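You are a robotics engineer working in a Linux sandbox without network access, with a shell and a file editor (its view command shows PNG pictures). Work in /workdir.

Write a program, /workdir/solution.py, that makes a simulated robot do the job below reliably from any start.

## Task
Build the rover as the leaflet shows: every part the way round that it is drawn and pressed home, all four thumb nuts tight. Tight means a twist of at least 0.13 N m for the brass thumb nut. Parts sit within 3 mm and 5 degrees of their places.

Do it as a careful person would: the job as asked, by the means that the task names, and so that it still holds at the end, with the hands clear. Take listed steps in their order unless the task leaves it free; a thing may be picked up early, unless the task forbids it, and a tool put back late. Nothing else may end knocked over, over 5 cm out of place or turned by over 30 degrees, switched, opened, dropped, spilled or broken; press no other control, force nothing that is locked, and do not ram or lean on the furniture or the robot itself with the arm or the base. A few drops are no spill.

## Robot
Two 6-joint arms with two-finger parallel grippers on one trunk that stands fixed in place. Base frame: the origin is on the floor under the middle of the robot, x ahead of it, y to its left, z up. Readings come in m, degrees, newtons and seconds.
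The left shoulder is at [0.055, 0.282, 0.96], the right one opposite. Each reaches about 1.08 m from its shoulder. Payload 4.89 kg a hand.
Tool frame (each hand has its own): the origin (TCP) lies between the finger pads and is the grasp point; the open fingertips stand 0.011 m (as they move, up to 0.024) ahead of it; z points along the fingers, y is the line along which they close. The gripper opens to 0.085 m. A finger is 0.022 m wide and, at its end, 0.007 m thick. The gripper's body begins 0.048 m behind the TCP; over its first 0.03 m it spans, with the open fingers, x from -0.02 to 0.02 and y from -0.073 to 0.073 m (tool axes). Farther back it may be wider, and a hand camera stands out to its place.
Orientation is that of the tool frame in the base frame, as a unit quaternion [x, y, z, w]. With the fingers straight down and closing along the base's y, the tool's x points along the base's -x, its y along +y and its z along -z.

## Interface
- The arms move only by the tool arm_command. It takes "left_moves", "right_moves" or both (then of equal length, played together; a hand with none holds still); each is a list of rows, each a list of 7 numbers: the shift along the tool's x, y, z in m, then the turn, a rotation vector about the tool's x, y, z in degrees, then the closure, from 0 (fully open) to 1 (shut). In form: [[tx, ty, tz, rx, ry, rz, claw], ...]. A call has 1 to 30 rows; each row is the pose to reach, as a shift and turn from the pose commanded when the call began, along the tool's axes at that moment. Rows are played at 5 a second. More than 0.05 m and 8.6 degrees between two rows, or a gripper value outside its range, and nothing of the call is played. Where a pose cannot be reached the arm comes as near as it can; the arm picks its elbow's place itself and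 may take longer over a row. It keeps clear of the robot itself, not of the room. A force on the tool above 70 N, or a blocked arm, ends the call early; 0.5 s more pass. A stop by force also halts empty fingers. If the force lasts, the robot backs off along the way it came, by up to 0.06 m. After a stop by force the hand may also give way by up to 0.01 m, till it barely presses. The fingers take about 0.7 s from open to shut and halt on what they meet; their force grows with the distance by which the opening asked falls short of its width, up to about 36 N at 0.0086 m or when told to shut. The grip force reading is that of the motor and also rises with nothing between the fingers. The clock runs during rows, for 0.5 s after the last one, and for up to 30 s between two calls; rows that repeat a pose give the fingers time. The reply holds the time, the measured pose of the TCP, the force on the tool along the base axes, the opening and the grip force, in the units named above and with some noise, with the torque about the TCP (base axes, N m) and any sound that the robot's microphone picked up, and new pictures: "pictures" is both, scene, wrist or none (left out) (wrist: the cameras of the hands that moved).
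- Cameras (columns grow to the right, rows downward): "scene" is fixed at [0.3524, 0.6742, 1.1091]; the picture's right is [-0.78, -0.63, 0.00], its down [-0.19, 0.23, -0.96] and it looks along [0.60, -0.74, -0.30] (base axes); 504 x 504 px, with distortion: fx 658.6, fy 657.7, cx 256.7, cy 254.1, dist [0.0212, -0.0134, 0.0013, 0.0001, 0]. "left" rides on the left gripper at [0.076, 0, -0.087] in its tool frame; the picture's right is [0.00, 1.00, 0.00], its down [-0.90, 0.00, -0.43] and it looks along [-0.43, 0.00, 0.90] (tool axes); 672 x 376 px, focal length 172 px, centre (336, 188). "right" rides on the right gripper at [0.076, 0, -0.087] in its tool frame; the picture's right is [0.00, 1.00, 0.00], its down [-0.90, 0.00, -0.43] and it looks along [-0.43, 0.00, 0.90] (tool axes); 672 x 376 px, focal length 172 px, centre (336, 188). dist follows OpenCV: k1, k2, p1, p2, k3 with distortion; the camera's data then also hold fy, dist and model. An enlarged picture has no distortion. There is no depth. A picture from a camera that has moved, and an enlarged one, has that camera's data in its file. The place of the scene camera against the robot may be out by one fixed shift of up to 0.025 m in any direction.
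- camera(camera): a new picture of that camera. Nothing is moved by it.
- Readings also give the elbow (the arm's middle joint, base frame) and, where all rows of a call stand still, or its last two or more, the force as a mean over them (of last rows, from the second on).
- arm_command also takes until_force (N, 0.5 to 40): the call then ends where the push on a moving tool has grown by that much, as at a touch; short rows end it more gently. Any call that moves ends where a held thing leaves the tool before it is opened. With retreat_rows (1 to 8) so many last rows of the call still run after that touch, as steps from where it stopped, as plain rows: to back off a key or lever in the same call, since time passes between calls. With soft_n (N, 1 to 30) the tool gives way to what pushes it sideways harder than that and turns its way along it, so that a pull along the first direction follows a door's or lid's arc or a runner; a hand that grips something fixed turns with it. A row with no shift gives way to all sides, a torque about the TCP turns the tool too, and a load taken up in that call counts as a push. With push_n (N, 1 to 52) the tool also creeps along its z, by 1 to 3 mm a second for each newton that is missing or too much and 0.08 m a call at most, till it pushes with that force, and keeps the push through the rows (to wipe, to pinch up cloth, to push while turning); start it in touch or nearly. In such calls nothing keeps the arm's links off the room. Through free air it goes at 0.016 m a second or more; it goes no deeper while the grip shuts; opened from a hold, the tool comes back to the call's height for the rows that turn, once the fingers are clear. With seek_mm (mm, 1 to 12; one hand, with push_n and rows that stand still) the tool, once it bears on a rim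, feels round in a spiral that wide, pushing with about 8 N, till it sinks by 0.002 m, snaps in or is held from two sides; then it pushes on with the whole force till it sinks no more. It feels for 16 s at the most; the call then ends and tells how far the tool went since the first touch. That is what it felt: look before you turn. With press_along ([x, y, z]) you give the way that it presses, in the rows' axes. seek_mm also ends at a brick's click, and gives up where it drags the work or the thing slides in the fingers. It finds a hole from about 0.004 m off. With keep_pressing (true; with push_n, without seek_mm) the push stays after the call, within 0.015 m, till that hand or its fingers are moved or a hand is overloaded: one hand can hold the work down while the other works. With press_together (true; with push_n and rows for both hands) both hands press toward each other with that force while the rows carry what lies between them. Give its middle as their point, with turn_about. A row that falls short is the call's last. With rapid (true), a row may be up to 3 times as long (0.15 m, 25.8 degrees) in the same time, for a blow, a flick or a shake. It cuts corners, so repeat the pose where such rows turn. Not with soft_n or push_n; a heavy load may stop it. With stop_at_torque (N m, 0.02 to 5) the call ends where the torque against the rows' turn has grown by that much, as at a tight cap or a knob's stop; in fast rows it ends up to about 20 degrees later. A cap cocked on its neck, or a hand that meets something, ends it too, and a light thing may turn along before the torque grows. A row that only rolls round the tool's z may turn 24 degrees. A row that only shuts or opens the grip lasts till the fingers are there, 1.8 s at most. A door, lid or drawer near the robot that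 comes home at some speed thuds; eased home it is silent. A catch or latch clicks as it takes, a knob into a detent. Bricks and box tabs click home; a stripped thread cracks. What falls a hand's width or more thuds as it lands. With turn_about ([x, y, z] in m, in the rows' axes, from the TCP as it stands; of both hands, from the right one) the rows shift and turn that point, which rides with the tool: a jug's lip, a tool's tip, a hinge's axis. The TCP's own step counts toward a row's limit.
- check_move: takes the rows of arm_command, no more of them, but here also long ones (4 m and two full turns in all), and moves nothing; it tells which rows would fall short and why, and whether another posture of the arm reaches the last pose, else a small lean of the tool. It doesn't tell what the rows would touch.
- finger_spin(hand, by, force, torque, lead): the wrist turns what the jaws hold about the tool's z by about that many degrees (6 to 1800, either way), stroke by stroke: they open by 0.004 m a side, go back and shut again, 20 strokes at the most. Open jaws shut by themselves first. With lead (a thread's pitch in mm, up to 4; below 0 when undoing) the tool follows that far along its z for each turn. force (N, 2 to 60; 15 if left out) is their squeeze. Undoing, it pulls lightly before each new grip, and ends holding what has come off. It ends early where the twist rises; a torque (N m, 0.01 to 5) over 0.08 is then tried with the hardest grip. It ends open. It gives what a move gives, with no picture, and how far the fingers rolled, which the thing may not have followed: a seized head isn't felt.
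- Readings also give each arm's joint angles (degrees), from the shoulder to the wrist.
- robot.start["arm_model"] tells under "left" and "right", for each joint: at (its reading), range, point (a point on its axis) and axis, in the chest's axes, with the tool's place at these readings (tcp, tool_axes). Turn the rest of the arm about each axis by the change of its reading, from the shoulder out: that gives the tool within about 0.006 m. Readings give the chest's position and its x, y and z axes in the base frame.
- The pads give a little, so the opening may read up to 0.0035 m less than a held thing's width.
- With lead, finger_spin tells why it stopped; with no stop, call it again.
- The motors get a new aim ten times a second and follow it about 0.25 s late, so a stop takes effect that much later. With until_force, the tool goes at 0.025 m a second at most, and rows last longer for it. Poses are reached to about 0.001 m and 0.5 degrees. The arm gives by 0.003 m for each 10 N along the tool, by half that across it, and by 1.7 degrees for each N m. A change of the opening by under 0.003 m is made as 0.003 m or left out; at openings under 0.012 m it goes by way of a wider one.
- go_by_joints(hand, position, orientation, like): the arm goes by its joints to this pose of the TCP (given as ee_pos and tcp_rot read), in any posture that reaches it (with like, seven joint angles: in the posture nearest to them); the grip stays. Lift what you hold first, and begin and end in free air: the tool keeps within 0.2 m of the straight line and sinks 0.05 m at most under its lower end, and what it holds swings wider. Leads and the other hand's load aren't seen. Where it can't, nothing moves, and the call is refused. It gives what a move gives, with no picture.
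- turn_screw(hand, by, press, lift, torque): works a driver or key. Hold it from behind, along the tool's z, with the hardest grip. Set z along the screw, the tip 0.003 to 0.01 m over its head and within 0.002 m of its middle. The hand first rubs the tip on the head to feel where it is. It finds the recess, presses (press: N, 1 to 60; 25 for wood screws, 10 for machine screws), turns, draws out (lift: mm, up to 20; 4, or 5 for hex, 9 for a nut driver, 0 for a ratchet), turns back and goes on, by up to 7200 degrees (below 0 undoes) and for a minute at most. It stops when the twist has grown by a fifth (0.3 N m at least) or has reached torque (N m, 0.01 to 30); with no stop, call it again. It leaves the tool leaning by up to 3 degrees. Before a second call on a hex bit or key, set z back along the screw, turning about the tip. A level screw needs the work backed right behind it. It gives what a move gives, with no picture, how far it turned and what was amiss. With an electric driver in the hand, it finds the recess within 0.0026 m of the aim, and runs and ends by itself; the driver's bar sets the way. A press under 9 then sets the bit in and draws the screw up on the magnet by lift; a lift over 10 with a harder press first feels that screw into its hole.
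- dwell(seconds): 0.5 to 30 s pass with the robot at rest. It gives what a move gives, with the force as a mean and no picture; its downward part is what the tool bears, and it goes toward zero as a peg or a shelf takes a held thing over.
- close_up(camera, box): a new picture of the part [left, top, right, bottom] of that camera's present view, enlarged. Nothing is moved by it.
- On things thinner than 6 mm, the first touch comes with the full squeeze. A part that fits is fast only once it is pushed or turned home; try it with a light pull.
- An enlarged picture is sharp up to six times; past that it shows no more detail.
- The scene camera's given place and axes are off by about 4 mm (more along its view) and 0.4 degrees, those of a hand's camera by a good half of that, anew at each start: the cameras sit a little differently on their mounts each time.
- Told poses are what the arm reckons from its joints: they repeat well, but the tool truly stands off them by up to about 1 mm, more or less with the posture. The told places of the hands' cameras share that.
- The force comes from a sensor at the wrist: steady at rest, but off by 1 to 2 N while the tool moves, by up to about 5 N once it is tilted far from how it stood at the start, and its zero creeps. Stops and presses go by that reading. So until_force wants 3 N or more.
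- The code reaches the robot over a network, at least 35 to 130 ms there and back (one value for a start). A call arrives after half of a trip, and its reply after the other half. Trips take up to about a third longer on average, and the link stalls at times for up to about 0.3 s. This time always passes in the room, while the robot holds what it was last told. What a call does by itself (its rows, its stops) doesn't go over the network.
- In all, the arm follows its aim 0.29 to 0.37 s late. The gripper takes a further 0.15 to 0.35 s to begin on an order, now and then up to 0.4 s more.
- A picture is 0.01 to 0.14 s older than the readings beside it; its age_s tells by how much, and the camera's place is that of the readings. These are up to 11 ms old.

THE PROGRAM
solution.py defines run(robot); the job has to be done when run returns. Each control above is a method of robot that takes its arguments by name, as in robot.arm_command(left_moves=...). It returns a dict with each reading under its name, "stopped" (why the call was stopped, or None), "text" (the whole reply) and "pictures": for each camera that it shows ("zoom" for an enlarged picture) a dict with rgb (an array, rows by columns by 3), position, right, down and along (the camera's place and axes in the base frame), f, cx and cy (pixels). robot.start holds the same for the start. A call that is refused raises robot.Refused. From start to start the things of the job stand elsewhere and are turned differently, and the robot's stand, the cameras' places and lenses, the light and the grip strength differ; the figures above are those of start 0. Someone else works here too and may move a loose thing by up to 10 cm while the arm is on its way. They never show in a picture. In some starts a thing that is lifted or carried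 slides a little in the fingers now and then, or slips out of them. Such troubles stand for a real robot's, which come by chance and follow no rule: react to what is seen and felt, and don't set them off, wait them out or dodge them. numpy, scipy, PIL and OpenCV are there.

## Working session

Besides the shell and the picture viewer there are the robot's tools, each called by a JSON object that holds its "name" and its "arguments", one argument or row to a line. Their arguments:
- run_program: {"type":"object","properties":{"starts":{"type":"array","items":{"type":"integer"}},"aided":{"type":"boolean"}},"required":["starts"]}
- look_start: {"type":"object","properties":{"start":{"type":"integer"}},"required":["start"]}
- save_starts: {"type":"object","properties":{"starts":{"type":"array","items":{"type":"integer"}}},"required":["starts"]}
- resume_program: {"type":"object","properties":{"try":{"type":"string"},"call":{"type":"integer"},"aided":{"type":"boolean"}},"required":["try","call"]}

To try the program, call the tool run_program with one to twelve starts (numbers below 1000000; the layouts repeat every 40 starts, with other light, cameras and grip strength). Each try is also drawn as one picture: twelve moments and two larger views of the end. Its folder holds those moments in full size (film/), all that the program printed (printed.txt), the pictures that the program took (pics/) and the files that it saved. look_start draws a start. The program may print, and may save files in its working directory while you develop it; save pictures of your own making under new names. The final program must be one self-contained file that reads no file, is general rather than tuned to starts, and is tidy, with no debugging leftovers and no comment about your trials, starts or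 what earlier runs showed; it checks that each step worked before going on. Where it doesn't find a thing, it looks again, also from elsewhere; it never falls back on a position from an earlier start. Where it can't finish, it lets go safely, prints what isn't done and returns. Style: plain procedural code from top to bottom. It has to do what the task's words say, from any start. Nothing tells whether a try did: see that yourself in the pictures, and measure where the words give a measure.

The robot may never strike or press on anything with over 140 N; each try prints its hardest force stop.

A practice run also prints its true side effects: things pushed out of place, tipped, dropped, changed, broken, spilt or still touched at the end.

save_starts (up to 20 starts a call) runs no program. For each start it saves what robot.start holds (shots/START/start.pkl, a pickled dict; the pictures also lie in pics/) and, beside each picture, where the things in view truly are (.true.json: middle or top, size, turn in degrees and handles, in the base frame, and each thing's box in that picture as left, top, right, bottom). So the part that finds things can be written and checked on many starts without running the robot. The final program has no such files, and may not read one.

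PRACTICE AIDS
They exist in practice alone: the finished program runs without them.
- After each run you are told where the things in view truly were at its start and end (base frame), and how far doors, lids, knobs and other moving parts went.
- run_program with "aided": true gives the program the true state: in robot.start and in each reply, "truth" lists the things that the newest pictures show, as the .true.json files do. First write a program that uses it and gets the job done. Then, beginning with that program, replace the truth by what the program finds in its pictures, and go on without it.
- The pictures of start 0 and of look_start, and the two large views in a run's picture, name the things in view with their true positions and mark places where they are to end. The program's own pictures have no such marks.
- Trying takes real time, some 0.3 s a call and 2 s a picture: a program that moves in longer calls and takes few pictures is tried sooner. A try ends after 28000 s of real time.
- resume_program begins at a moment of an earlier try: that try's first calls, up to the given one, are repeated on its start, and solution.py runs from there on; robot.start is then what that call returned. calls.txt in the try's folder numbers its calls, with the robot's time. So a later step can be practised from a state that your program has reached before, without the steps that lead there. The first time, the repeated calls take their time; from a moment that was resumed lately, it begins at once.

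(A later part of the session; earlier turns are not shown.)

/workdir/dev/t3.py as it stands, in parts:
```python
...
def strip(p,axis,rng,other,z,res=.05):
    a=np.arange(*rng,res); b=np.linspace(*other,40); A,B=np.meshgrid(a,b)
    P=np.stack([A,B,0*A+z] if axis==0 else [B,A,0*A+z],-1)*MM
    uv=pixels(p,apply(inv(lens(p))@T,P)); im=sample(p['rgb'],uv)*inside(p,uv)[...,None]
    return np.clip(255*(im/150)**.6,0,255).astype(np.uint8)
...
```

{"name": "run_program", "arguments": {
  "starts": [82,84,85,86,88,89,90,96,100,101,102,104]
}}

```text
start 82: the program ran to its end; ended at 1223 s after 681 calls; force stops 0; side effects: none; picture: runs/052_start82/film.png
truly, at the start (base frame, m): rover chassis middle [0.777, 0.119, 0.767], turned 103.0 degrees; orange nine volt battery middle [0.747, 0.414, 0.753], turned -147.0 degrees; white spacer middle [0.804, 0.365, 0.759], turned -108.0 degrees; white spacer middle [0.683, 0.425, 0.754], turned 12.0 degrees; white spacer middle [0.943, 0.22, 0.754], turned 139.0 degrees; white spacer middle [0.838, 0.435, 0.759], turned 176.0 degrees; teal deck middle [0.907, 0.348, 0.764], turned 0.0 degrees; red-ended gear motor middle [0.757, 0.262, 0.756], turned -90.0 degrees; rover wheel middle [0.757, 0.318, 0.773], turned -92.0 degrees; blue-ended gear motor middle [0.778, -0.114, 0.756], turned -90.0 degrees; rover wheel middle [0.778, -0.17, 0.773], turned -87.0 degrees; red bumper middle [0.861, -0.147, 0.756], turned -90.0 degrees; brass thumb nut middle [0.97, -0.049, 0.745], turned 83.0 degrees; brass thumb nut middle [0.764, -0.041, 0.745], turned 156.0 degrees; brass thumb nut middle [0.74, -0.251, 0.75], turned -99.0 degrees; brass thumb nut middle [0.972, -0.264, 0.75], turned -30.0 degrees
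truly, at the end (base frame, m): rover chassis middle [0.789, 0.08, 0.767], turned -2.0 degrees; orange nine volt battery middle [0.789, 0.106, 0.765], turned -2.0 degrees; white spacer middle [0.825, 0.037, 0.771], turned 144.0 degrees; white spacer middle [0.828, 0.155, 0.771], turned -79.0 degrees; white spacer middle [0.754, 0.157, 0.771], turned 51.0 degrees; white spacer middle [0.751, 0.039, 0.771], turned 178.0 degrees; teal deck middle [0.789, 0.088, 0.792], turned -2.0 degrees; red-ended gear motor middle [0.748, 0.107, 0.768], turned -1.0 degrees; rover wheel middle [0.731, 0.087, 0.769], turned 91.0 degrees; blue-ended gear motor middle [0.83, 0.105, 0.768], turned -2.0 degrees; rover wheel middle [0.847, 0.084, 0.769], turned 95.0 degrees; red bumper middle [0.786, 0.004, 0.767], turned 178.0 degrees; brass thumb nut middle [0.75, 0.039, 0.793], turned -8.0 degrees; brass thumb nut middle [0.828, 0.155, 0.793], turned 109.0 degrees; brass thumb nut middle [0.754, 0.157, 0.793], turned -84.0 degrees; brass thumb nut middle [0.824, 0.037, 0.793], turned -108.0 degrees
Mishap: the nut is not where it was
The rover is built.

start 84: the program ran to its end; ended at 1132 s after 616 calls; force stops 0; side effects: none; picture: runs/052_start84/film.png
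truly, at the start (base frame, m): rover chassis middle [0.86, -0.054, 0.767], turned -64.0 degrees; orange nine volt battery middle [0.758, 0.228, 0.753], turned -69.0 degrees; white spacer middle [0.692, 0.226, 0.754], turned -113.0 degrees; white spacer middle [0.856, 0.142, 0.759], turned 71.0 degrees; white spacer middle [0.852, 0.096, 0.759], turned -107.0 degrees; white spacer middle [0.686, 0.094, 0.754], turned 134.0 degrees; teal deck middle [0.93, 0.201, 0.764], turned -1.0 degrees; red-ended gear motor middle [0.778, 0.118, 0.756], turned -91.0 degrees; rover wheel middle [0.779, 0.174, 0.773], turned -93.0 degrees; blue-ended gear motor middle [0.757, -0.252, 0.756], turned -90.0 degrees; rover wheel middle [0.757, -0.308, 0.773], turned -88.0 degrees; red bumper middle [0.84, -0.285, 0.756], turned -90.0 degrees; brass thumb nut middle [0.816, -0.197, 0.745], turned -109.0 degrees; brass thumb nut middle [0.698, -0.136, 0.745], turned -165.0 degrees; brass thumb nut middle [0.985, -0.201, 0.745], turned -73.0 degrees; brass thumb nut middle [0.985, -0.351, 0.745], turned 104.0 degrees
truly, at the end (base frame, m): rover chassis middle [0.789, -0.056, 0.767], turned 177.0 degrees; orange nine volt battery middle [0.788, -0.082, 0.765], turned 177.0 degrees; white spacer middle [0.829, -0.016, 0.771], turned -152.0 degrees; white spacer middle [0.823, -0.134, 0.771], turned -25.0 degrees; white spacer middle [0.749, -0.13, 0.771], turned -154.0 degrees; white spacer middle [0.754, -0.012, 0.771], turned 56.0 degrees; teal deck middle [0.789, -0.064, 0.792], turned 177.0 degrees; red-ended gear motor middle [0.829, -0.084, 0.768], turned 177.0 degrees; rover wheel middle [0.731, -0.059, 0.769], turned 88.0 degrees; blue-ended gear motor middle [0.747, -0.08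, 0.768], turned 177.0 degrees; rover wheel middle [0.847, -0.064, 0.769], turned 96.0 degrees; red bumper middle [0.793, 0.02, 0.767], turned 177.0 degrees; brass thumb nut middle [0.754, -0.012, 0.793], turned 84.0 degrees; brass thumb nut middle [0.822, -0.133, 0.793], turned -164.0 degrees; brass thumb nut middle [0.749, -0.13, 0.793], turned 138.0 degrees; brass thumb nut middle [0.828, -0.016, 0.793], turned -175.0 degrees
The rover is built.

start 85: the program ran to its end; ended at 1468 s after 918 calls; force stops 0; side effects: none; picture: runs/052_start85/film.png
truly, at the start (base frame, m): rover chassis middle [0.889, -0.065, 0.767], turned 98.0 degrees; orange nine volt battery middle [0.799, 0.282, 0.753], turned -20.0 degrees; white spacer middle [0.766, 0.336, 0.759], turned -117.0 degrees; white spacer middle [0.985, 0.288, 0.754], turned -60.0 degrees; white spacer middle [0.813, 0.119, 0.754], turned -104.0 degrees; white spacer middle [0.907, 0.144, 0.759], turned 83.0 degrees; teal deck middle [0.906, 0.254, 0.764], turned -178.0 degrees; red-ended gear motor middle [0.757, 0.162, 0.756], turned -90.0 degrees; rover wheel middle [0.757, 0.218, 0.773], turned -91.0 degrees; blue-ended gear motor middle [0.764, -0.209, 0.756], turned -91.0 degrees; rover wheel middle [0.763, -0.265, 0.773], turned -89.0 degrees; red bumper middle [0.846, -0.243, 0.756], turned -91.0 degrees; brass thumb nut middle [0.968, -0.244, 0.75], turned -6.0 degrees; brass thumb nut middle [0.886, -0.223, 0.75], turned 133.0 degrees; brass thumb nut middle [0.716, -0.32, 0.75], turned -163.0 degrees; brass thumb nut middle [0.936, -0.361, 0.75], turned 129.0 degrees
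truly, at the end (base frame, m): rover chassis middle [0.8, -0.034, 0.767], turned 179.0 degrees; orange nine volt battery middle [0.799, -0.06, 0.765], turned 179.0 degrees; white spacer middle [0.763, 0.008, 0.771], turned -125.0 degrees; white spacer middle [0.836, -0.111, 0.771], turned -138.0 degrees; white spacer middle [0.761, -0.109, 0.771], turned -166.0 degrees; white spacer middle [0.838, 0.007, 0.771], turned 103.0 degrees; teal deck middle [0.8, -0.042, 0.792], turned 179.0 degrees; red-ended gear motor middle [0.84, -0.061, 0.768], turned 179.0 degrees; rover wheel middle [0.857, -0.041, 0.769], turned -91.0 degrees; blue-ended gear motor middle [0.758, -0.06, 0.768], turned 179.0 degrees; rover wheel middle [0.742, -0.039, 0.769], turned 88.0 degrees; red bumper middle [0.801, 0.042, 0.767], turned 179.0 degrees; brass thumb nut middle [0.835, -0.111, 0.793], turned 5.0 degrees; brass thumb nut middle [0.837, 0.007, 0.793], turned 87.0 degrees; brass thumb nut middle [0.761, -0.11, 0.793], turned 76.0 degrees; brass thumb nut middle [0.763, 0.008, 0.793], turned 47.0 degrees
Mishap: the bumper slipped in the fingers
Mishap: the fingers missed the bumper
Mishap: the bumper cannot be brought to its seat from where it lay
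Mishap: the bumper cannot be brought to its seat from where it lay
Mishap: the red motor slipped in the fingers
Mishap: the wheel slipped in the fingers
The rover is built.

start 86: the program ran to its end; ended at 1132 s after 598 calls; force stops 0; side effects: none; picture: runs/052_start86/film.png
truly, at the start (base frame, m): rover chassis middle [0.887, -0.103, 0.767], turned -66.0 degrees; orange nine volt battery middle [0.797, 0.235, 0.753], turned 164.0 degrees; white spacer middle [0.705, 0.172, 0.759], turned -175.0 degrees; white spacer middle [0.894, 0.098, 0.759], turned 162.0 degrees; white spacer middle [0.986, 0.175, 0.754], turned -13.0 degrees; white spacer middle [0.831, 0.071, 0.754], turned 127.0 degrees; teal deck middle [0.907, 0.198, 0.764], turned 0.0 degrees; red-ended gear motor middle [0.757, 0.112, 0.756], turned -90.0 degrees; rover wheel middle [0.757, 0.168, 0.773], turned -91.0 degrees; blue-ended gear motor middle [0.751, -0.259, 0.756], turned -89.0 degrees; rover wheel middle [0.752, -0.315, 0.773], turned -88.0 degrees; red bumper middle [0.834, -0.291, 0.756], turned -89.0 degrees; brass thumb nut middle [0.872, -0.311, 0.75], turned 36.0 degrees; brass thumb nut middle [0.702, -0.113, 0.745], turned 18.0 degrees; brass thumb nut middle [0.94, -0.422, 0.75], turned 150.0 degrees; brass thumb nut middle [0.979, -0.276, 0.745], turned 84.0 degrees
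truly, at the end (base frame, m): rover chassis middle [0.797, -0.055, 0.767], turned -1.0 degrees; orange nine volt battery middle [0.798, -0.029, 0.765], turned -2.0 degrees; white spacer middle [0.762, 0.022, 0.771], turned 99.0 degrees; white spacer middle [0.758, -0.096, 0.771], turned -142.0 degrees; white spacer middle [0.832, -0.098, 0.771], turned -26.0 degrees; white spacer middle [0.836, 0.02, 0.771], turned 76.0 degrees; teal deck middle [0.798, -0.048, 0.792], turned -1.0 degrees; red-ended gear motor middle [0.756, -0.028, 0.768], turned -1.0 degrees; rover wheel middle [0.739, -0.048, 0.769], turned -93.0 degrees; blue-ended gear motor middle [0.838, -0.03, 0.768], turned -1.0 degrees; rover wheel middle [0.855, -0.051, 0.769], turned -176.0 degrees; red bumper middle [0.795, -0.131, 0.767], turned -1.0 degrees; brass thumb nut middle [0.761, 0.021, 0.793], turned 32.0 degrees; brass thumb nut middle [0.759, -0.096, 0.793], turned -73.0 degrees; brass thumb nut middle [0.833, -0.098, 0.793], turned 154.0 degrees; brass thumb nut middle [0.835, 0.02, 0.793], turned 67.0 degrees
The rover is built.

start 88: the program ran to its end; ended at 1300 s after 765 calls; force stops 0; side effects: none; picture: runs/052_start88/film.png
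truly, at the start (base frame, m): rover chassis middle [0.772, -0.088, 0.767], turned -90.0 degrees; orange nine volt battery middle [0.657, 0.245, 0.753], turned -90.0 degrees; white spacer middle [0.814, 0.31, 0.754], turned 13.0 degrees; white spacer middle [0.682, 0.28, 0.759], turned 134.0 degrees; white spacer middle [0.625, 0.072, 0.754], turned 127.0 degrees; white spacer middle [0.73, 0.265, 0.759], turned -118.0 degrees; teal deck middle [0.798, 0.09, 0.758], turned -151.0 degrees; red-ended gear motor middle [0.657, 0.112, 0.756], turned -90.0 degrees; rover wheel middle [0.657, 0.168, 0.773], turned -92.0 degrees; blue-ended gear motor middle [0.613, -0.09, 0.751], turned 33.0 degrees; rover wheel middle [0.657, -0.308, 0.773], turned -92.0 degrees; red bumper middle [0.754, -0.189, 0.747], turned -14.0 degrees; brass thumb nut middle [0.824, -0.244, 0.75], turned -116.0 degrees; brass thumb nut middle [0.857, -0.2, 0.745], turned 176.0 degrees; brass thumb nut middle [0.89, -0.254, 0.745], turned 34.0 degrees; brass thumb nut middle [0.862, -0.407, 0.751], turned -96.0 degrees
truly, at the end (base frame, m): rover chassis middle [0.679, -0.064, 0.767], turned -2.0 degrees; orange nine volt battery middle [0.68, -0.038, 0.765], turned -2.0 degrees; white spacer middle [0.641, -0.105, 0.771], turned -25.0 degrees; white spacer middle [0.645, 0.013, 0.771], turned 43.0 degrees; white spacer middle [0.714, -0.107, 0.771], turned 148.0 degrees; white spacer middle [0.719, 0.01, 0.771], turned 168.0 degrees; teal deck middle [0.68, -0.056, 0.792], turned -2.0 degrees; red-ended gear motor middle [0.639, -0.037, 0.768], turned -2.0 degrees; rover wheel middle [0.737, -0.06, 0.769], turned 85.0 degrees; blue-ended gear motor middle [0.721, -0.04, 0.768], turned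 -2.0 degrees; rover wheel middle [0.621, -0.057, 0.769], turned 65.0 degrees; red bumper middle [0.676, -0.14, 0.767], turned 178.0 degrees; brass thumb nut middle [0.644, 0.013, 0.793], turned 81.0 degrees; brass thumb nut middle [0.64, -0.105, 0.793], turned 6.0 degrees; brass thumb nut middle [0.718, 0.011, 0.793], turned 5.0 degrees; brass thumb nut middle [0.714, -0.107, 0.793], turned -160.0 degrees
Mishap: the bumper is not where it was
Mishap: the sensor slipped in the fingers
Mishap: the sensor slipped in the fingers
The rover is built.

start 89: the program ran to its end; ended at 1266 s after 682 calls; force stops 0; side effects: none; picture: runs/052_start89/film.png
truly, at the start (base frame, m): rover chassis middle [0.772, 0.05, 0.767], turned -124.0 degrees; orange nine volt battery middle [0.657, 0.345, 0.753], turned -90.0 degrees; white spacer middle [0.674, 0.382, 0.759], turned 180.0 degrees; white spacer middle [0.622, 0.39, 0.759], turned 89.0 degrees; white spacer middle [0.584, 0.214, 0.754], turned -157.0 degrees; white spacer middle [0.79, 0.193, 0.759], turned 38.0 degrees; teal deck middle [0.807, 0.298, 0.764], turned 0.0 degrees; red-ended gear motor middle [0.657, 0.212, 0.756], turned -90.0 degrees; rover wheel middle [0.657, 0.268, 0.773], turned -92.0 degrees; blue-ended gear motor middle [0.634, -0.015, 0.751], turned -168.0 degrees; rover wheel middle [0.657, -0.208, 0.773], turned -91.0 degrees; red bumper middle [0.652, -0.15, 0.752], turned 174.0 degrees; brass thumb nut middle [0.754, -0.094, 0.745], turned 6.0 degrees; brass thumb nut middle [0.807, -0.186, 0.75], turned -81.0 degrees; brass thumb nut middle [0.77, -0.349, 0.748], turned 180.0 degrees; brass thumb nut middle [0.834, -0.301, 0.75], turned -5.0 degrees
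truly, at the end (base frame, m): rover chassis middle [0.742, 0.062, 0.767], turned 59.0 degrees; orange nine volt battery middle [0.72, 0.076, 0.765], turned 59.0 degrees; white spacer middle [0.658, 0.07, 0.771], turned 149.0 degrees; white spacer middle [0.696, 0.133, 0.771], turned 48.0 degrees; white spacer middle [0.758, 0.008, 0.771], turned -167.0 degrees; white spacer middle [0.797, 0.072, 0.771], turned 100.0 degrees; teal deck middle [0.736, 0.066, 0.792], turned 59.0 degrees; red-ended gear motor middle [0.698, 0.04, 0.768], turned 59.0 degrees; rover wheel middle [0.767, 0.115, 0.769], turned -31.0 degrees; blue-ended gear motor middle [0.741, 0.11, 0.768], turned 59.0 degrees; rover wheel middle [0.707, 0.016, 0.769], turned -30.0 degrees; red bumper middle [0.807, 0.022, 0.767], turned 59.0 degrees; brass thumb nut middle [0.696, 0.133, 0.793], turned -67.0 degrees; brass thumb nut middle [0.797, 0.072, 0.793], turned -137.0 degrees; brass thumb nut middle [0.658, 0.07, 0.793], turned -153.0 degrees; brass thumb nut middle [0.758, 0.008, 0.793], turned -63.0 degrees
Mishap: the blue motor is not where it was
The rover is built.

start 90: the program ran to its end; ended at 1177 s after 625 calls; force stops 0; side effects: none; picture: runs/052_start90/film.png
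truly, at the start (base frame, m): rover chassis middle [0.824, -0.031, 0.767], turned -92.0 degrees; orange nine volt battery middle [0.706, 0.316, 0.753], turned 156.0 degrees; white spacer middle [0.664, 0.338, 0.759], turned -46.0 degrees; white spacer middle [0.722, 0.164, 0.759], turned 122.0 degrees; white spacer middle [0.822, 0.321, 0.759], turned 4.0 degrees; white spacer middle [0.888, 0.335, 0.759], turned -110.0 degrees; teal deck middle [0.842, 0.159, 0.76], turned 180.0 degrees; red-ended gear motor middle [0.634, 0.125, 0.751], turned 41.0 degrees; rover wheel middle [0.706, 0.227, 0.773], turned -95.0 degrees; blue-ended gear motor middle [0.671, -0.138, 0.751], turned 108.0 degrees; rover wheel middle [0.706, -0.265, 0.773], turned -90.0 degrees; red bumper middle [0.667, -0.086, 0.747], turned 169.0 degrees; brass thumb nut middle [0.86, -0.191, 0.751], turned -51.0 degrees; brass thumb nut middle [0.847, -0.239, 0.75], turned -165.0 degrees; brass thumb nut middle [0.672, -0.385, 0.751], turned 101.0 degrees; brass thumb nut middle [0.904, -0.368, 0.75], turned -169.0 degrees
truly, at the end (base frame, m): rover chassis middle [0.741, -0.014, 0.767], turned 148.0 degrees; orange nine volt battery middle [0.727, -0.035, 0.765], turned 148.0 degrees; white spacer middle [0.731, 0.042, 0.771], turned -62.0 degrees; white spacer middle [0.67, -0.059, 0.771], turned 28.0 degrees; white spacer middle [0.794, 0.003, 0.771], turned -31.0 degrees; white spacer middle [0.732, -0.097, 0.771], turned -77.0 degrees; teal deck middle [0.737, -0.02, 0.792], turned 148.0 degrees; red-ended gear motor middle [0.762, -0.057, 0.768], turned 148.0 degrees; rover wheel middle [0.688, 0.012, 0.769], turned -139.0 degrees; blue-ended gear motor middle [0.692, -0.014,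 0.768], turned 149.0 degrees; rover wheel middle [0.787, -0.049, 0.769], turned 100.0 degrees; red bumper middle [0.78, 0.051, 0.767], turned -32.0 degrees; brass thumb nut middle [0.669, -0.059, 0.793], turned -84.0 degrees; brass thumb nut middle [0.794, 0.003, 0.793], turned 117.0 degrees; brass thumb nut middle [0.731, 0.042, 0.793], turned 22.0 degrees; brass thumb nut middle [0.732, -0.098, 0.793], turned 107.0 degrees
The rover is built.

start 96: the program ran to its end; ended at 1121 s after 643 calls; force stops 0; side effects: none; picture: runs/052_start96/film.png
truly, at the start (base frame, m): rover chassis middle [0.827, -0.057, 0.767], turned -103.0 degrees; orange nine volt battery middle [0.707, 0.245, 0.753], turned -90.0 degrees; white spacer middle [0.714, 0.281, 0.759], turned 10.0 degrees; white spacer middle [0.638, 0.102, 0.754], turned 61.0 degrees; white spacer middle [0.628, 0.261, 0.754], turned 59.0 degrees; white spacer middle [0.784, 0.184, 0.759], turned 180.0 degrees; teal deck middle [0.886, 0.235, 0.764], turned -179.0 degrees; red-ended gear motor middle [0.707, 0.112, 0.756], turned -90.0 degrees; rover wheel middle [0.707, 0.168, 0.773], turned -91.0 degrees; blue-ended gear motor middle [0.692, -0.246, 0.756], turned -75.0 degrees; rover wheel middle [0.704, -0.311, 0.773], turned -55.0 degrees; red bumper middle [0.788, -0.288, 0.756], turned -90.0 degrees; brass thumb nut middle [0.903, -0.294, 0.752], turned -129.0 degrees; brass thumb nut middle [0.7, -0.189, 0.745], turned 8.0 degrees; brass thumb nut middle [0.823, -0.41, 0.75], turned -60.0 degrees; brass thumb nut middle [0.655, -0.4, 0.751], turned 40.0 degrees
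truly, at the end (base frame, m): rover chassis middle [0.72, -0.064, 0.767], turned -1.0 degrees; orange nine volt battery middle [0.721, -0.037, 0.765], turned -2.0 degrees; white spacer middle [0.757, -0.106, 0.771], turned 6.0 degrees; white spacer middle [0.684, 0.013, 0.771], turned -15.0 degrees; white spacer middle [0.683, -0.105, 0.771], turned 24.0 degrees; white spacer middle [0.759, 0.012, 0.771], turned 45.0 degrees; teal deck middle [0.721, -0.055, 0.792], turned -1.0 degrees; red-ended gear motor middle [0.68, -0.037, 0.768], turned -1.0 degrees; rover wheel middle [0.663, -0.057, 0.769], turned -97.0 degrees; blue-ended gear motor middle [0.762, -0.038, 0.768], turned -1.0 degrees; rover wheel middle [0.778, -0.059, 0.769], turned -118.0 degrees; red bumper middle [0.719, -0.14, 0.767], turned 179.0 degrees; brass thumb nut middle [0.759, 0.012, 0.793], turned -130.0 degrees; brass thumb nut middle [0.683, -0.105, 0.793], turned -110.0 degrees; brass thumb nut middle [0.757, -0.106, 0.793], turned -149.0 degrees; brass thumb nut middle [0.685, 0.013, 0.793], turned 4.0 degrees
Mishap: the battery slipped in the fingers
The rover is built.

start 100: the program ran to its end; ended at 1722 s after 1046 calls; force stops 0; side effects: none; picture: runs/052_start100/film.png
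truly, at the start (base frame, m): rover chassis middle [0.87, 0.012, 0.767], turned 133.0 degrees; orange nine volt battery middle [0.736, 0.312, 0.753], turned -108.0 degrees; white spacer middle [0.741, 0.144, 0.759], turned -139.0 degrees; white spacer middle [0.898, 0.145, 0.759], turned 24.0 degrees; white spacer middle [0.709, 0.271, 0.759], turned 34.0 degrees; white spacer middle [0.814, 0.302, 0.759], turned -103.0 degrees; teal deck middle [0.907, 0.248, 0.764], turned 0.0 degrees; red-ended gear motor middle [0.683, 0.135, 0.751], turned 3.0 degrees; rover wheel middle [0.757, 0.218, 0.773], turned -91.0 degrees; blue-ended gear motor middle [0.699, -0.049, 0.751], turned 33.0 degrees; rover wheel middle [0.757, -0.258, 0.773], turned -90.0 degrees; red bumper middle [0.938, -0.267, 0.752], turned 56.0 degrees; brass thumb nut middle [0.879, -0.254, 0.75], turned -30.0 degrees; brass thumb nut middle [0.734, -0.144, 0.745], turned 7.0 degrees; brass thumb nut middle [0.824, -0.305, 0.75], turned 105.0 degrees; brass thumb nut middle [0.987, -0.38, 0.745], turned 179.0 degrees
truly, at the end (base frame, m): rover chassis middle [0.814, 0.021, 0.767], turned -1.0 degrees; orange nine volt battery middle [0.814, 0.046, 0.765], turned -2.0 degrees; white spacer middle [0.777, -0.02, 0.771], turned -179.0 degrees; white spacer middle [0.85, -0.023, 0.771], turned 83.0 degrees; white spacer middle [0.779, 0.097, 0.771], turned 2.0 degrees; white spacer middle [0.853, 0.096, 0.771], turned 134.0 degrees; teal deck middle [0.815, 0.028, 0.792], turned -1.0 degrees; red-ended gear motor middle [0.773, 0.047, 0.768], turned -1.0 degrees; rover wheel middle [0.756, 0.028, 0.769], turned -93.0 degrees; blue-ended gear motor middle [0.855, 0.046, 0.768], turned -1.0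 degrees; rover wheel middle [0.872, 0.025, 0.769], turned -93.0 degrees; red bumper middle [0.812, -0.055, 0.767], turned 179.0 degrees; brass thumb nut middle [0.852, 0.096, 0.793], turned 1.0 degrees; brass thumb nut middle [0.776, -0.021, 0.793], turned -145.0 degrees; brass thumb nut middle [0.778, 0.097, 0.793], turned 93.0 degrees; brass thumb nut middle [0.85, -0.022, 0.793], turned 91.0 degrees
Mishap: the bumper is not where it was
Mishap: the nut is not where it was
Mishap: the fingers missed the nut
Mishap: the nut is not where it was
Mishap: the fingers missed the nut
Mishap: the fingers missed the nut
Mishap: the fingers missed the nut
Mishap: the nut is not where it was
The rover is built.

start 101: the program ran to its end; ended at 1229 s after 657 calls; force stops 0; side effects: none; picture: runs/052_start101/film.png
truly, at the start (base frame, m): rover chassis middle [0.81, 0.058, 0.767], turned -82.0 degrees; orange nine volt battery middle [0.852, 0.414, 0.753], turned 93.0 degrees; white spacer middle [0.721, 0.461, 0.754], turned 77.0 degrees; white spacer middle [0.846, 0.461, 0.754], turned -35.0 degrees; white spacer middle [0.656, 0.333, 0.759], turned -47.0 degrees; white spacer middle [0.672, 0.43, 0.759], turned 8.0 degrees; teal deck middle [0.866, 0.239, 0.758], turned 156.0 degrees; red-ended gear motor middle [0.707, 0.262, 0.756], turned -90.0 degrees; rover wheel middle [0.707, 0.318, 0.773], turned -88.0 degrees; blue-ended gear motor middle [0.707, -0.102, 0.756], turned -90.0 degrees; rover wheel middle [0.707, -0.158, 0.773], turned -89.0 degrees; red bumper middle [0.653, -0.001, 0.747], turned -157.0 degrees; brass thumb nut middle [0.806, -0.015, 0.745], turned 166.0 degrees; brass thumb nut middle [0.878, -0.149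, 0.75], turned -54.0 degrees; brass thumb nut middle [0.949, -0.152, 0.745], turned -76.0 degrees; brass thumb nut middle [0.807, -0.194, 0.75], turned 143.0 degrees
truly, at the end (base frame, m): rover chassis middle [0.728, 0.079, 0.767], turned 28.0 degrees; orange nine volt battery middle [0.716, 0.102, 0.765], turned 28.0 degrees; white spacer middle [0.781, 0.059, 0.771], turned 23.0 degrees; white spacer middle [0.726, 0.163, 0.771], turned -93.0 degrees; white spacer middle [0.715, 0.024, 0.771], turned -66.0 degrees; white spacer middle [0.66, 0.128, 0.771], turned -61.0 degrees; teal deck middle [0.725, 0.086, 0.792], turned 28.0 degrees; red-ended gear motor middle [0.679, 0.083, 0.768], turned 28.0 degrees; rover wheel middle [0.776, 0.111, 0.769], turned 103.0 degrees; blue-ended gear motor middle [0.752, 0.121, 0.768], turned 28.0 degrees; rover wheel middle [0.674, 0.057, 0.769], turned -61.0 degrees; red bumper middle [0.763, 0.011, 0.767], turned 28.0 degrees; brass thumb nut middle [0.725, 0.163, 0.793], turned 102.0 degrees; brass thumb nut middle [0.66, 0.129, 0.793], turned -107.0 degrees; brass thumb nut middle [0.715, 0.024, 0.793], turned -150.0 degrees; brass thumb nut middle [0.78, 0.059, 0.793], turned 36.0 degrees
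The rover is built.

start 102: the program ran to its end; ended at 1242 s after 676 calls; force stops 0; side effects: none; picture: runs/052_start102/film.png
truly, at the start (base frame, m): rover chassis middle [0.823, 0.003, 0.767], turned 2.0 degrees; orange nine volt battery middle [0.69, 0.337, 0.753], turned -175.0 degrees; white spacer middle [0.732, 0.32, 0.759], turned 8.0 degrees; white spacer middle [0.726, 0.124, 0.754], turned 85.0 degrees; white spacer middle [0.74, 0.203, 0.759], turned -136.0 degrees; white spacer middle [0.586, 0.153, 0.754], turned -14.0 degrees; teal deck middle [0.83, 0.255, 0.764], turned 174.0 degrees; red-ended gear motor middle [0.661, 0.179, 0.756], turned -91.0 degrees; rover wheel middle [0.662, 0.235, 0.773], turned -91.0 degrees; blue-ended gear motor middle [0.653, -0.106, 0.751], turned -13.0 degrees; rover wheel middle [0.657, -0.258, 0.773], turned -89.0 degrees; red bumper middle [0.588, -0.089, 0.747], turned -123.0 degrees; brass thumb nut middle [0.722, -0.149, 0.745], turned 44.0 degrees; brass thumb nut middle [0.838, -0.196, 0.75], turned 15.0 degrees; brass thumb nut middle [0.642, -0.299, 0.75], turned 1.0 degrees; brass thumb nut middle [0.858, -0.363, 0.75], turned 119.0 degrees
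truly, at the end (base frame, m): rover chassis middle [0.746, -0.025, 0.767], turned 73.0 degrees; orange nine volt battery middle [0.721, -0.017, 0.765], turned 73.0 degrees; white spacer middle [0.684, 0.032, 0.771], turned 71.0 degrees; white spacer middle [0.663, -0.038, 0.771], turned 158.0 degrees; white spacer middle [0.797, -0.002, 0.771], turned 162.0 degrees; white spacer middle [0.775, -0.073, 0.771], turned -97.0 degrees; teal deck middle [0.739, -0.023, 0.792], turned 73.0 degrees; red-ended gear motor middle [0.709, -0.057, 0.768], turned 73.0 degrees; rover wheel middle [0.757, 0.032, 0.769], turned -1.0 degrees; blue-ended gear motor middle [0.733, 0.022, 0.768], turned 73.0 degrees; rover wheel middle [0.723, -0.079, 0.769], turned 162.0 degrees; red bumper middle [0.818, -0.048, 0.767], turned 73.0 degrees; brass thumb nut middle [0.775, -0.073, 0.793], turned -124.0 degrees; brass thumb nut middle [0.662, -0.038, 0.793], turned -162.0 degrees; brass thumb nut middle [0.684, 0.033, 0.793], turned -66.0 degrees; brass thumb nut middle [0.797, -0.002, 0.793], turned 104.0 degrees
Mishap: the battery is not home
The rover is built.

start 104: the program ran to its end; ended at 1247 s after 633 calls; force stops 0; side effects: none; picture: runs/052_start104/film.png
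truly, at the start (base frame, m): rover chassis middle [0.804, -0.058, 0.767], turned -131.0 degrees; orange nine volt battery middle [0.757, 0.245, 0.753], turned -90.0 degrees; white spacer middle [0.983, 0.157, 0.754], turned 144.0 degrees; white spacer middle [0.89, 0.071, 0.754], turned 156.0 degrees; white spacer middle [0.844, 0.309, 0.754], turned -166.0 degrees; white spacer middle [0.808, 0.178, 0.759], turned -39.0 degrees; teal deck middle [0.907, 0.198, 0.764], turned 0.0 degrees; red-ended gear motor middle [0.757, 0.112, 0.756], turned -90.0 degrees; rover wheel middle [0.757, 0.168, 0.773], turned -92.0 degrees; blue-ended gear motor middle [0.818, -0.193, 0.751], turned -76.0 degrees; rover wheel middle [0.757, -0.308, 0.773], turned -86.0 degrees; red bumper middle [0.907, -0.303, 0.752], turned -3.0 degrees; brass thumb nut middle [0.708, -0.19, 0.745], turned 142.0 degrees; brass thumb nut middle [0.767, -0.259, 0.75], turned 93.0 degrees; brass thumb nut middle [0.849, -0.373, 0.75], turned 118.0 degrees; brass thumb nut middle [0.753, -0.362, 0.75], turned -35.0 degrees
truly, at the end (base frame, m): rover chassis middle [0.78, -0.073, 0.767], turned 179.0 degrees; orange nine volt battery middle [0.78, -0.098, 0.765], turned 179.0 degrees; white spacer middle [0.816, -0.15, 0.771], turned 45.0 degrees; white spacer middle [0.742, -0.148, 0.771], turned 100.0 degrees; white spacer middle [0.744, -0.03, 0.771], turned -170.0 degrees; white spacer middle [0.819, -0.032, 0.771], turned -55.0 degrees; teal deck middle [0.78, -0.081, 0.792], turned 179.0 degrees; red-ended gear motor middle [0.821, -0.1, 0.768], turned 179.0 degrees; rover wheel middle [0.722, -0.078, 0.769], turned 100.0 degrees; blue-ended gear motor middle [0.739, -0.098, 0.768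], turned 179.0 degrees; rover wheel middle [0.838, -0.08, 0.769], turned 148.0 degrees; red bumper middle [0.782, 0.003, 0.767], turned -1.0 degrees; brass thumb nut middle [0.816, -0.15, 0.793], turned 104.0 degrees; brass thumb nut middle [0.742, -0.148, 0.793], turned -32.0 degrees; brass thumb nut middle [0.744, -0.03, 0.793], turned 40.0 degrees; brass thumb nut middle [0.818, -0.032, 0.793], turned 13.0 degrees
The rover is built.
```

```bash
cd /workdir; cat dev/pm.py dev/lst.py; ls runs/052_start82 runs/052_start82/pics | tail -12; tail -30 runs/052_start82/calls.txt | cut -c1-220; python -c "
from PIL import Image; print(Image.open('/workdir/runs/052_start82/film.png').size)"
```

```text
import sys,cv2,numpy as np
run=sys.argv[1]; ns=[int(a) for a in sys.argv[2:]]
ims=[]
for n in ns:
    im=cv2.imread(f'/workdir/runs/{run}/pics/{n:03d}_zoom.png')
    im=cv2.resize(im,(504,282),interpolation=cv2.INTER_AREA) if len(ns)>6 else im
    cv2.putText(im,str(n),(5,22),0,0.7,(0,255,255),2); ims.append(im)
c=3 if len(ns)>6 else 2
while len(ims)%c: ims.append(ims[0]*0)
cv2.imwrite('/workdir/tmp/a.png',np.vstack([np.hstack(ims[i:i+c]) for i in range(0,len(ims),c)]))
import json,glob,numpy as np,sys
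r=sys.argv[1]; a,b=int(sys.argv[2]),int(sys.argv[3])
for f in sorted(glob.glob(f'/workdir/runs/{r}/pics/*_zoom.json'),key=lambda f:int(f.split('/')[-1].split('_')[0])):
    n=int(f.split('/')[-1].split('_')[0])
    if a<=n<=b:
        j=json.load(open(f))
        if round(j['f'])!=601 and round(j['f'])!=602: print(n,np.round(j['position'],3),round(j['f']), end=' | ')
725_zoom.json
725_zoom.png
726_zoom.json
726_zoom.png
728_zoom.json
728_zoom.png
729_zoom.json
729_zoom.png
735_zoom.json
735_zoom.png
736_zoom.json
736_zoom.png
652 1176.2 s arm_command
653 1178.9 s arm_command
654 1180.4 s arm_command
655 1181.9 s arm_command
656 1184.5 s arm_command
657 1184.6 s close_up
658 1185.2 s close_up
659 1187.0 s arm_command
660 1187.1 s close_up
661 1189.7 s arm_command
662 1189.7 s close_up
663 1193.6 s arm_command
664 1193.7 s close_up
665 1196.0 s arm_command
666 1197.4 s arm_command
667 1198.7 s arm_command
668 1205.4 s arm_command
669 1205.5 s close_up
670 1206.2 s close_up
671 1208.6 s arm_command
672 1208.7 s close_up
673 1209.3 s close_up
674 1211.7 s arm_command
675 1214.1 s arm_command
676 1215.6 s arm_command
677 1217.1 s arm_command
678 1218.6 s arm_command
679 1218.7 s close_up
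680 1219.6 s close_up
681 1223.2 s arm_command
(1280, 1000)
```

```bash
cd /workdir; cat > dev/endv.py <<'EOF'
import sys,glob,cv2,numpy as np
runs=sys.argv[1:]
ims=[]
for r in runs:
    fs=sorted(glob.glob(f'/workdir/runs/{r}/pics/*_zoom.png'),key=lambda f:int(f.split('/')[-1].split('_')[0]))
    for f in (fs[-2],):
        im=cv2.imread(f); im=np.clip(255*(im/255.)**0.75,0,255).astype(np.uint8)
        cv2.putText(im,r.split('_')[1],(5,22),0,0.7,(0,255,255),2); ims.append(im)
while len(ims)%2: ims.append(ims[0]*0)
cv2.imwrite('/workdir/tmp/a.png',np.vstack([np.hstack(ims[i:i+2]) for i in range(0,len(ims),2)]))
ims=[]
for r in runs:
    f=sorted(glob.glob(f'/workdir/runs/{r}/film/*.png'))[-1]; im=cv2.imread(f); print(r,f,im.shape)
EOF
python dev/endv.py 052_start82 052_start84 052_start85 052_start86 052_start88 052_start89; cp tmp/a.png tmp/b.png; python dev/endv.py 052_start90 052_start96 052_start100 052_start101 052_start102 052_start104
```

```text
052_start82 /workdir/runs/052_start82/film/11_1223s.png (400, 640, 3)
052_start84 /workdir/runs/052_start84/film/11_1132s.png (400, 640, 3)
052_start85 /workdir/runs/052_start85/film/11_1468s.png (400, 640, 3)
052_start86 /workdir/runs/052_start86/film/11_1132s.png (400, 640, 3)
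052_start88 /workdir/runs/052_start88/film/11_1300s.png (400, 640, 3)
052_start89 /workdir/runs/052_start89/film/11_1266s.png (400, 640, 3)
052_start90 /workdir/runs/052_start90/film/11_1177s.png (400, 640, 3)
052_start96 /workdir/runs/052_start96/film/11_1121s.png (400, 640, 3)
052_start100 /workdir/runs/052_start100/film/11_1722s.png (400, 640, 3)
052_start101 /workdir/runs/052_start101/film/11_1229s.png (400, 640, 3)
052_start102 /workdir/runs/052_start102/film/11_1242s.png (400, 640, 3)
052_start104 /workdir/runs/052_start104/film/11_1247s.png (400, 640, 3)
```

View /workdir/tmp/b.png

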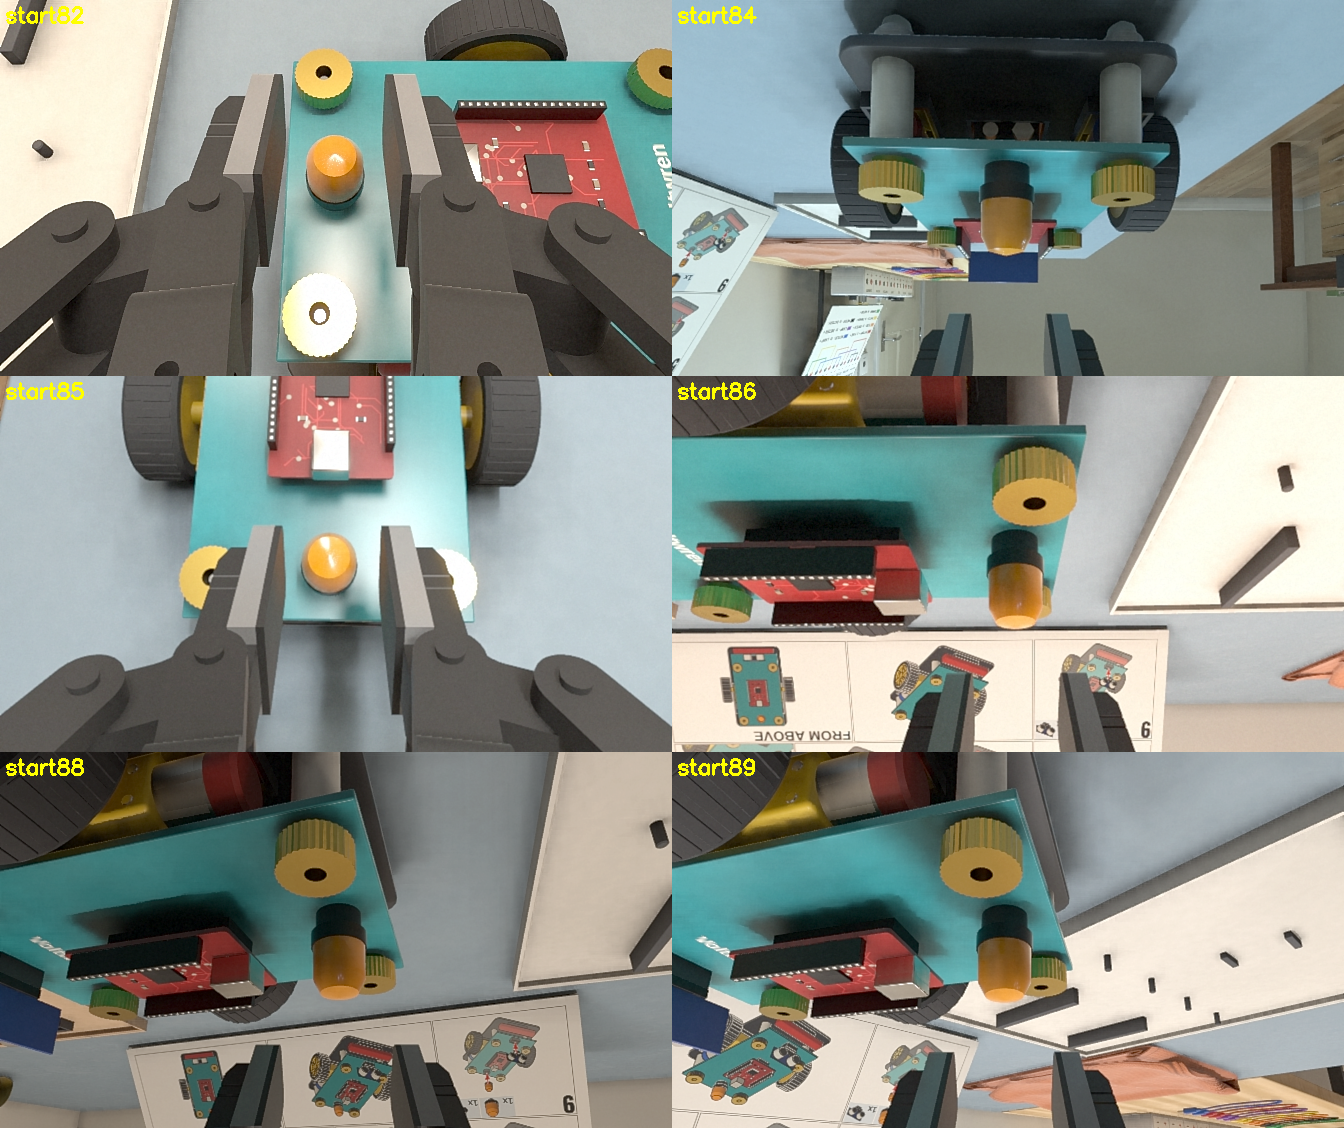

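View /workdir/tmp/a.png

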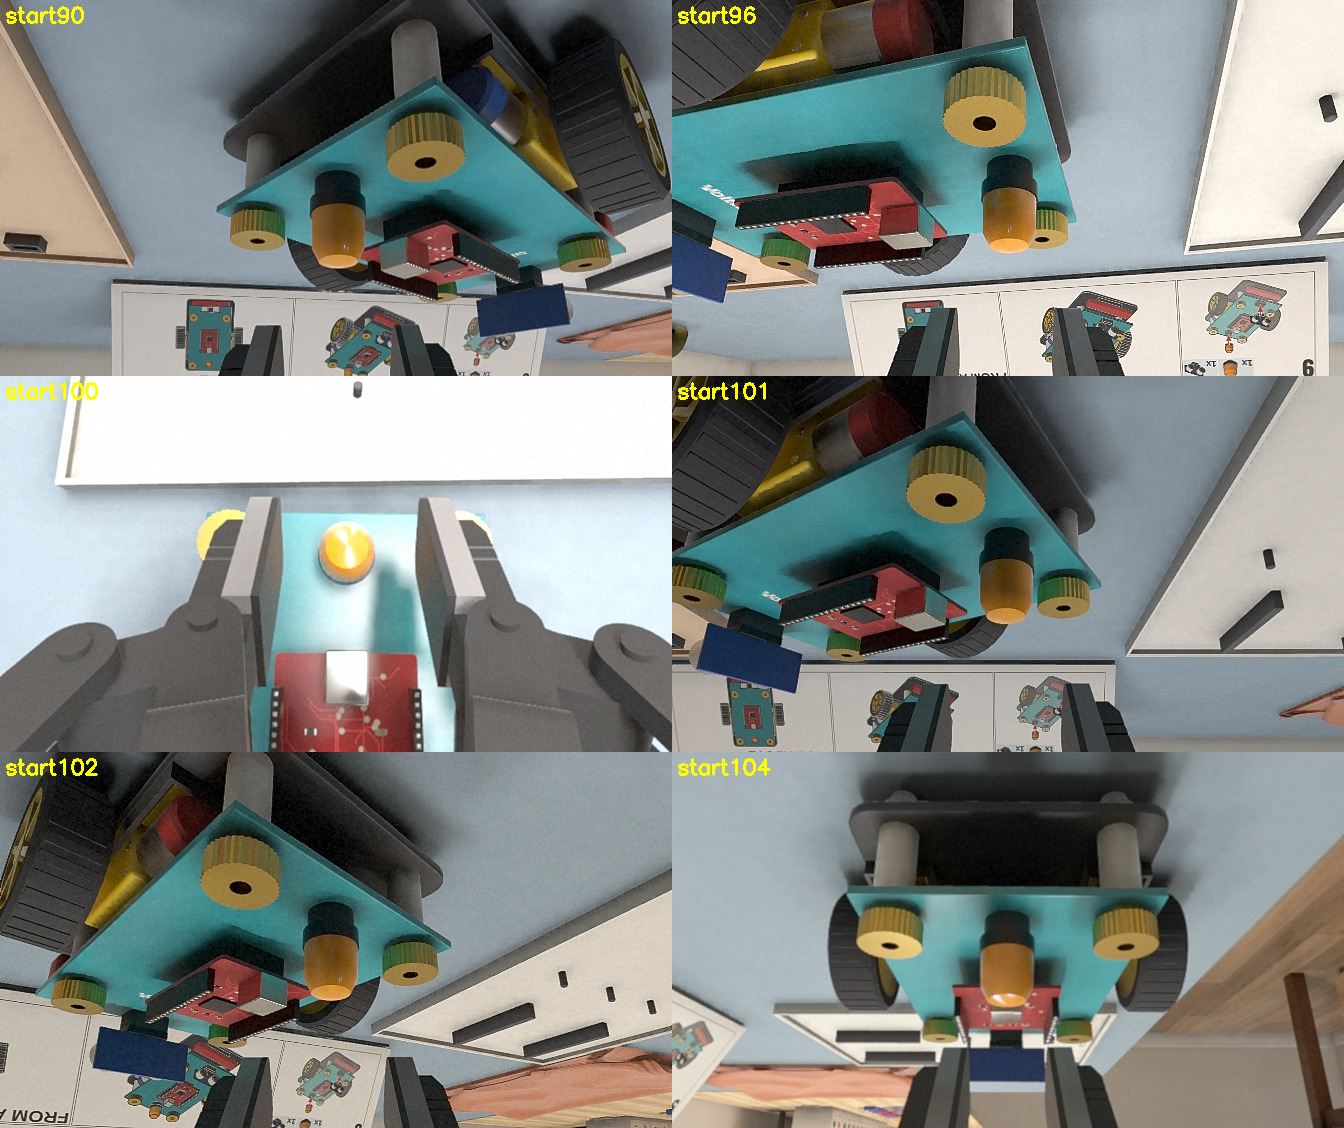

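View /workdir/runs/052_start85/film.png

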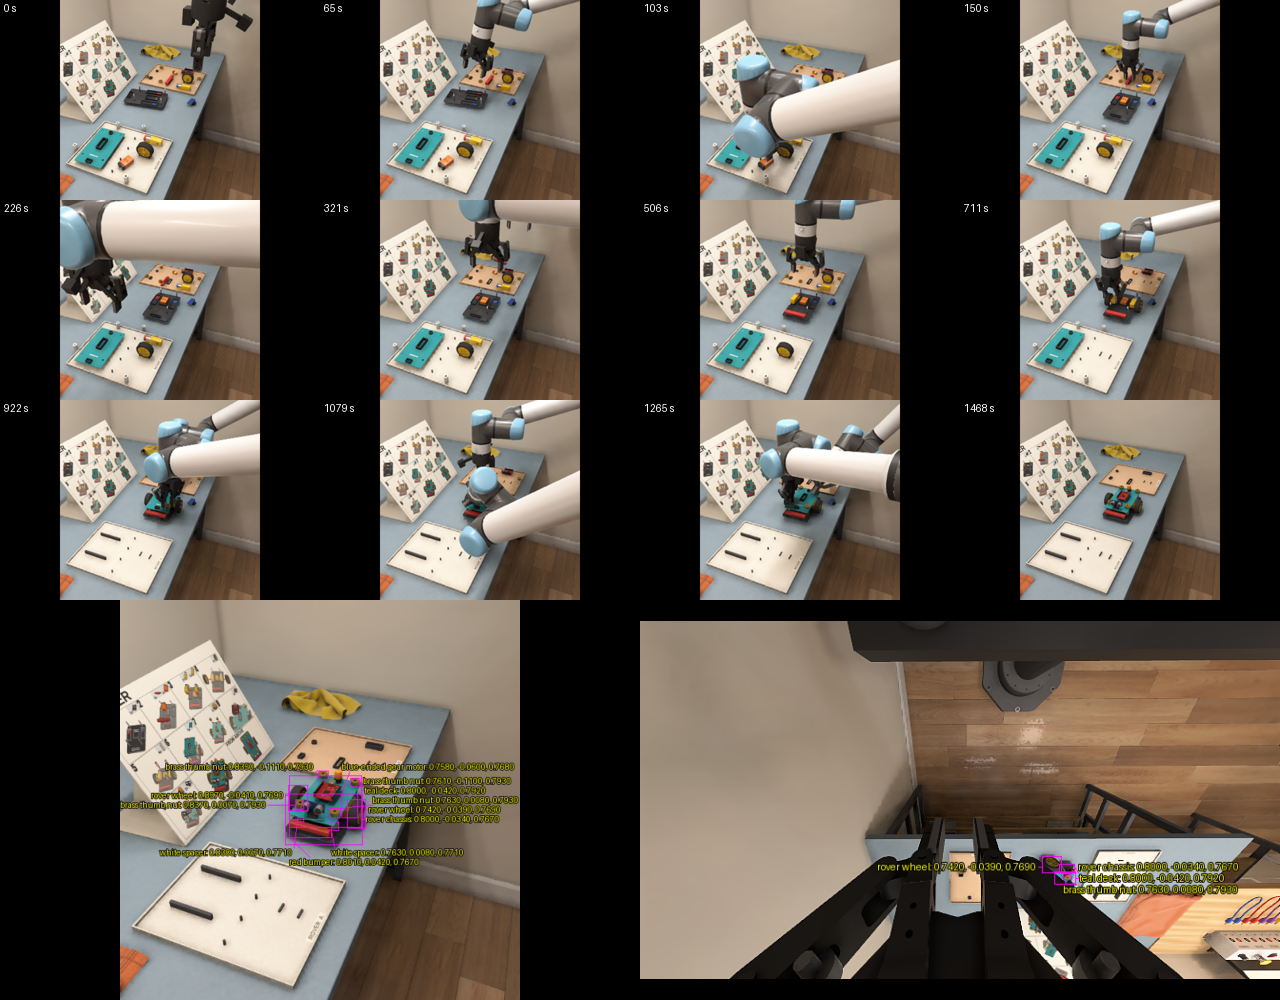

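```bash
cd /workdir; python - <<'EOF'
import glob,cv2,numpy as np,json
ims=[]
for s in (82,84,85,86,88,89,90,96,100,101,102,104):
    r=f'/workdir/runs/052_start{s}'
    im=cv2.imread(sorted(glob.glob(r+'/film/*.png'))[-1])
    hsv=cv2.cvtColor(im,cv2.COLOR_BGR2HSV); m=((hsv[...,0]>78)&(hsv[...,0]<96)&(hsv[...,1]>120)).astype(np.uint8)
    m[:120]=0; n,l,st,c=cv2.connectedComponentsWithStats(cv2.dilate(m,np.ones((9,9),np.uint8))); x,y=c[1+st[1:,4].argmax()].astype(int)
    crop=cv2.resize(im[y-50:y+50,x-55:x+55],None,fx=3.3,fy=3.3,interpolation=cv2.INTER_CUBIC)
    crop=np.clip(255*(crop/255.)**0.7,0,255).astype(np.uint8)
    cv2.putText(crop,str(s),(5,22),0,0.7,(0,255,255),2); ims.append(crop)
    print(s,open(r+'/printed.txt').read().strip().splitlines()[-2:])
cv2.imwrite('tmp/a.png',np.vstack([np.hstack(ims[i:i+4]) for i in range(0,12,4)]))
EOF
cmp solution.py tmp/solution_052_final.py && cmp solution.py runs/052_start82/solution.py && echo same; grep -nE "open\(|pickle|truth|#D|start [0-9]" solution.py
```

```text
82 ['Mishap: the nut is not where it was', 'The rover is built.']
84 ['The rover is built.']
85 ['Mishap: the wheel slipped in the fingers', 'The rover is built.']
86 ['The rover is built.']
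sameTraceback (most recent call last):
  File "<stdin>", line 7, in <module>
ValueError: attempt to get argmax of an empty sequence
```

View /workdir/tmp/a.png

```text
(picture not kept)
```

```bash
cd /workdir; python - <<'EOF'
import glob,cv2,numpy as np,json
ims=[]
for s in (82,85,86,100,88,89):
    r=f'/workdir/runs/052_start{s}'
    fs=sorted(glob.glob(r+'/pics/*_zoom.png'),key=lambda f:int(f.split('/')[-1].split('_')[0]))[-45:]
    # last pictures whose camera is over the rover and that show the sensor's blue
    keep=[]
    for f in fs:
        im=cv2.imread(f); hsv=cv2.cvtColor(im,cv2.COLOR_BGR2HSV)
        blue=((hsv[...,0]>105)&(hsv[...,0]<125)&(hsv[...,1]>130)).sum(); teal=((hsv[...,0]>78)&(hsv[...,0]<98)&(hsv[...,1]>110)).sum()
        if blue>250 and teal>15000: keep.append((f,im))
    print(s,[f.split('/')[-1][:4] for f,_ in keep])
    for f,im in keep[-3:]:
        im=cv2.resize(np.clip(255*(im/255.)**0.75,0,255).astype(np.uint8),(470,263),interpolation=cv2.INTER_AREA)
        cv2.putText(im,f'{s} '+f.split('/')[-1][:4],(5,22),0,0.7,(0,255,255),2); ims.append(im)
while len(ims)%3: ims.append(ims[0]*0)
cv2.imwrite('tmp/c.png',np.vstack([np.hstack(ims[i:i+3]) for i in range(0,len(ims),3)]))
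EOF
```

```text
82 ['608_', '614_', '615_', '622_', '692_', '695_', '702_', '713_', '714_']
85 ['814_', '836_', '837_', '896_', '897_', '904_', '907_', '931_', '935_', '939_', '940_', '952_']
86 ['536_', '537_', '543_', '544_', '550_', '606_', '608_', '609_', '613_', '614_', '628_']
100 ['976_', '982_', '983_', '989_', '1074', '1080', '1081']
88 ['776_', '778_', '779_', '783_', '784_', '789_', '795_', '796_', '809_', '812_', '818_']
89 ['601_', '677_', '679_', '680_', '685_', '686_', '726_', '729_', '735_']
```

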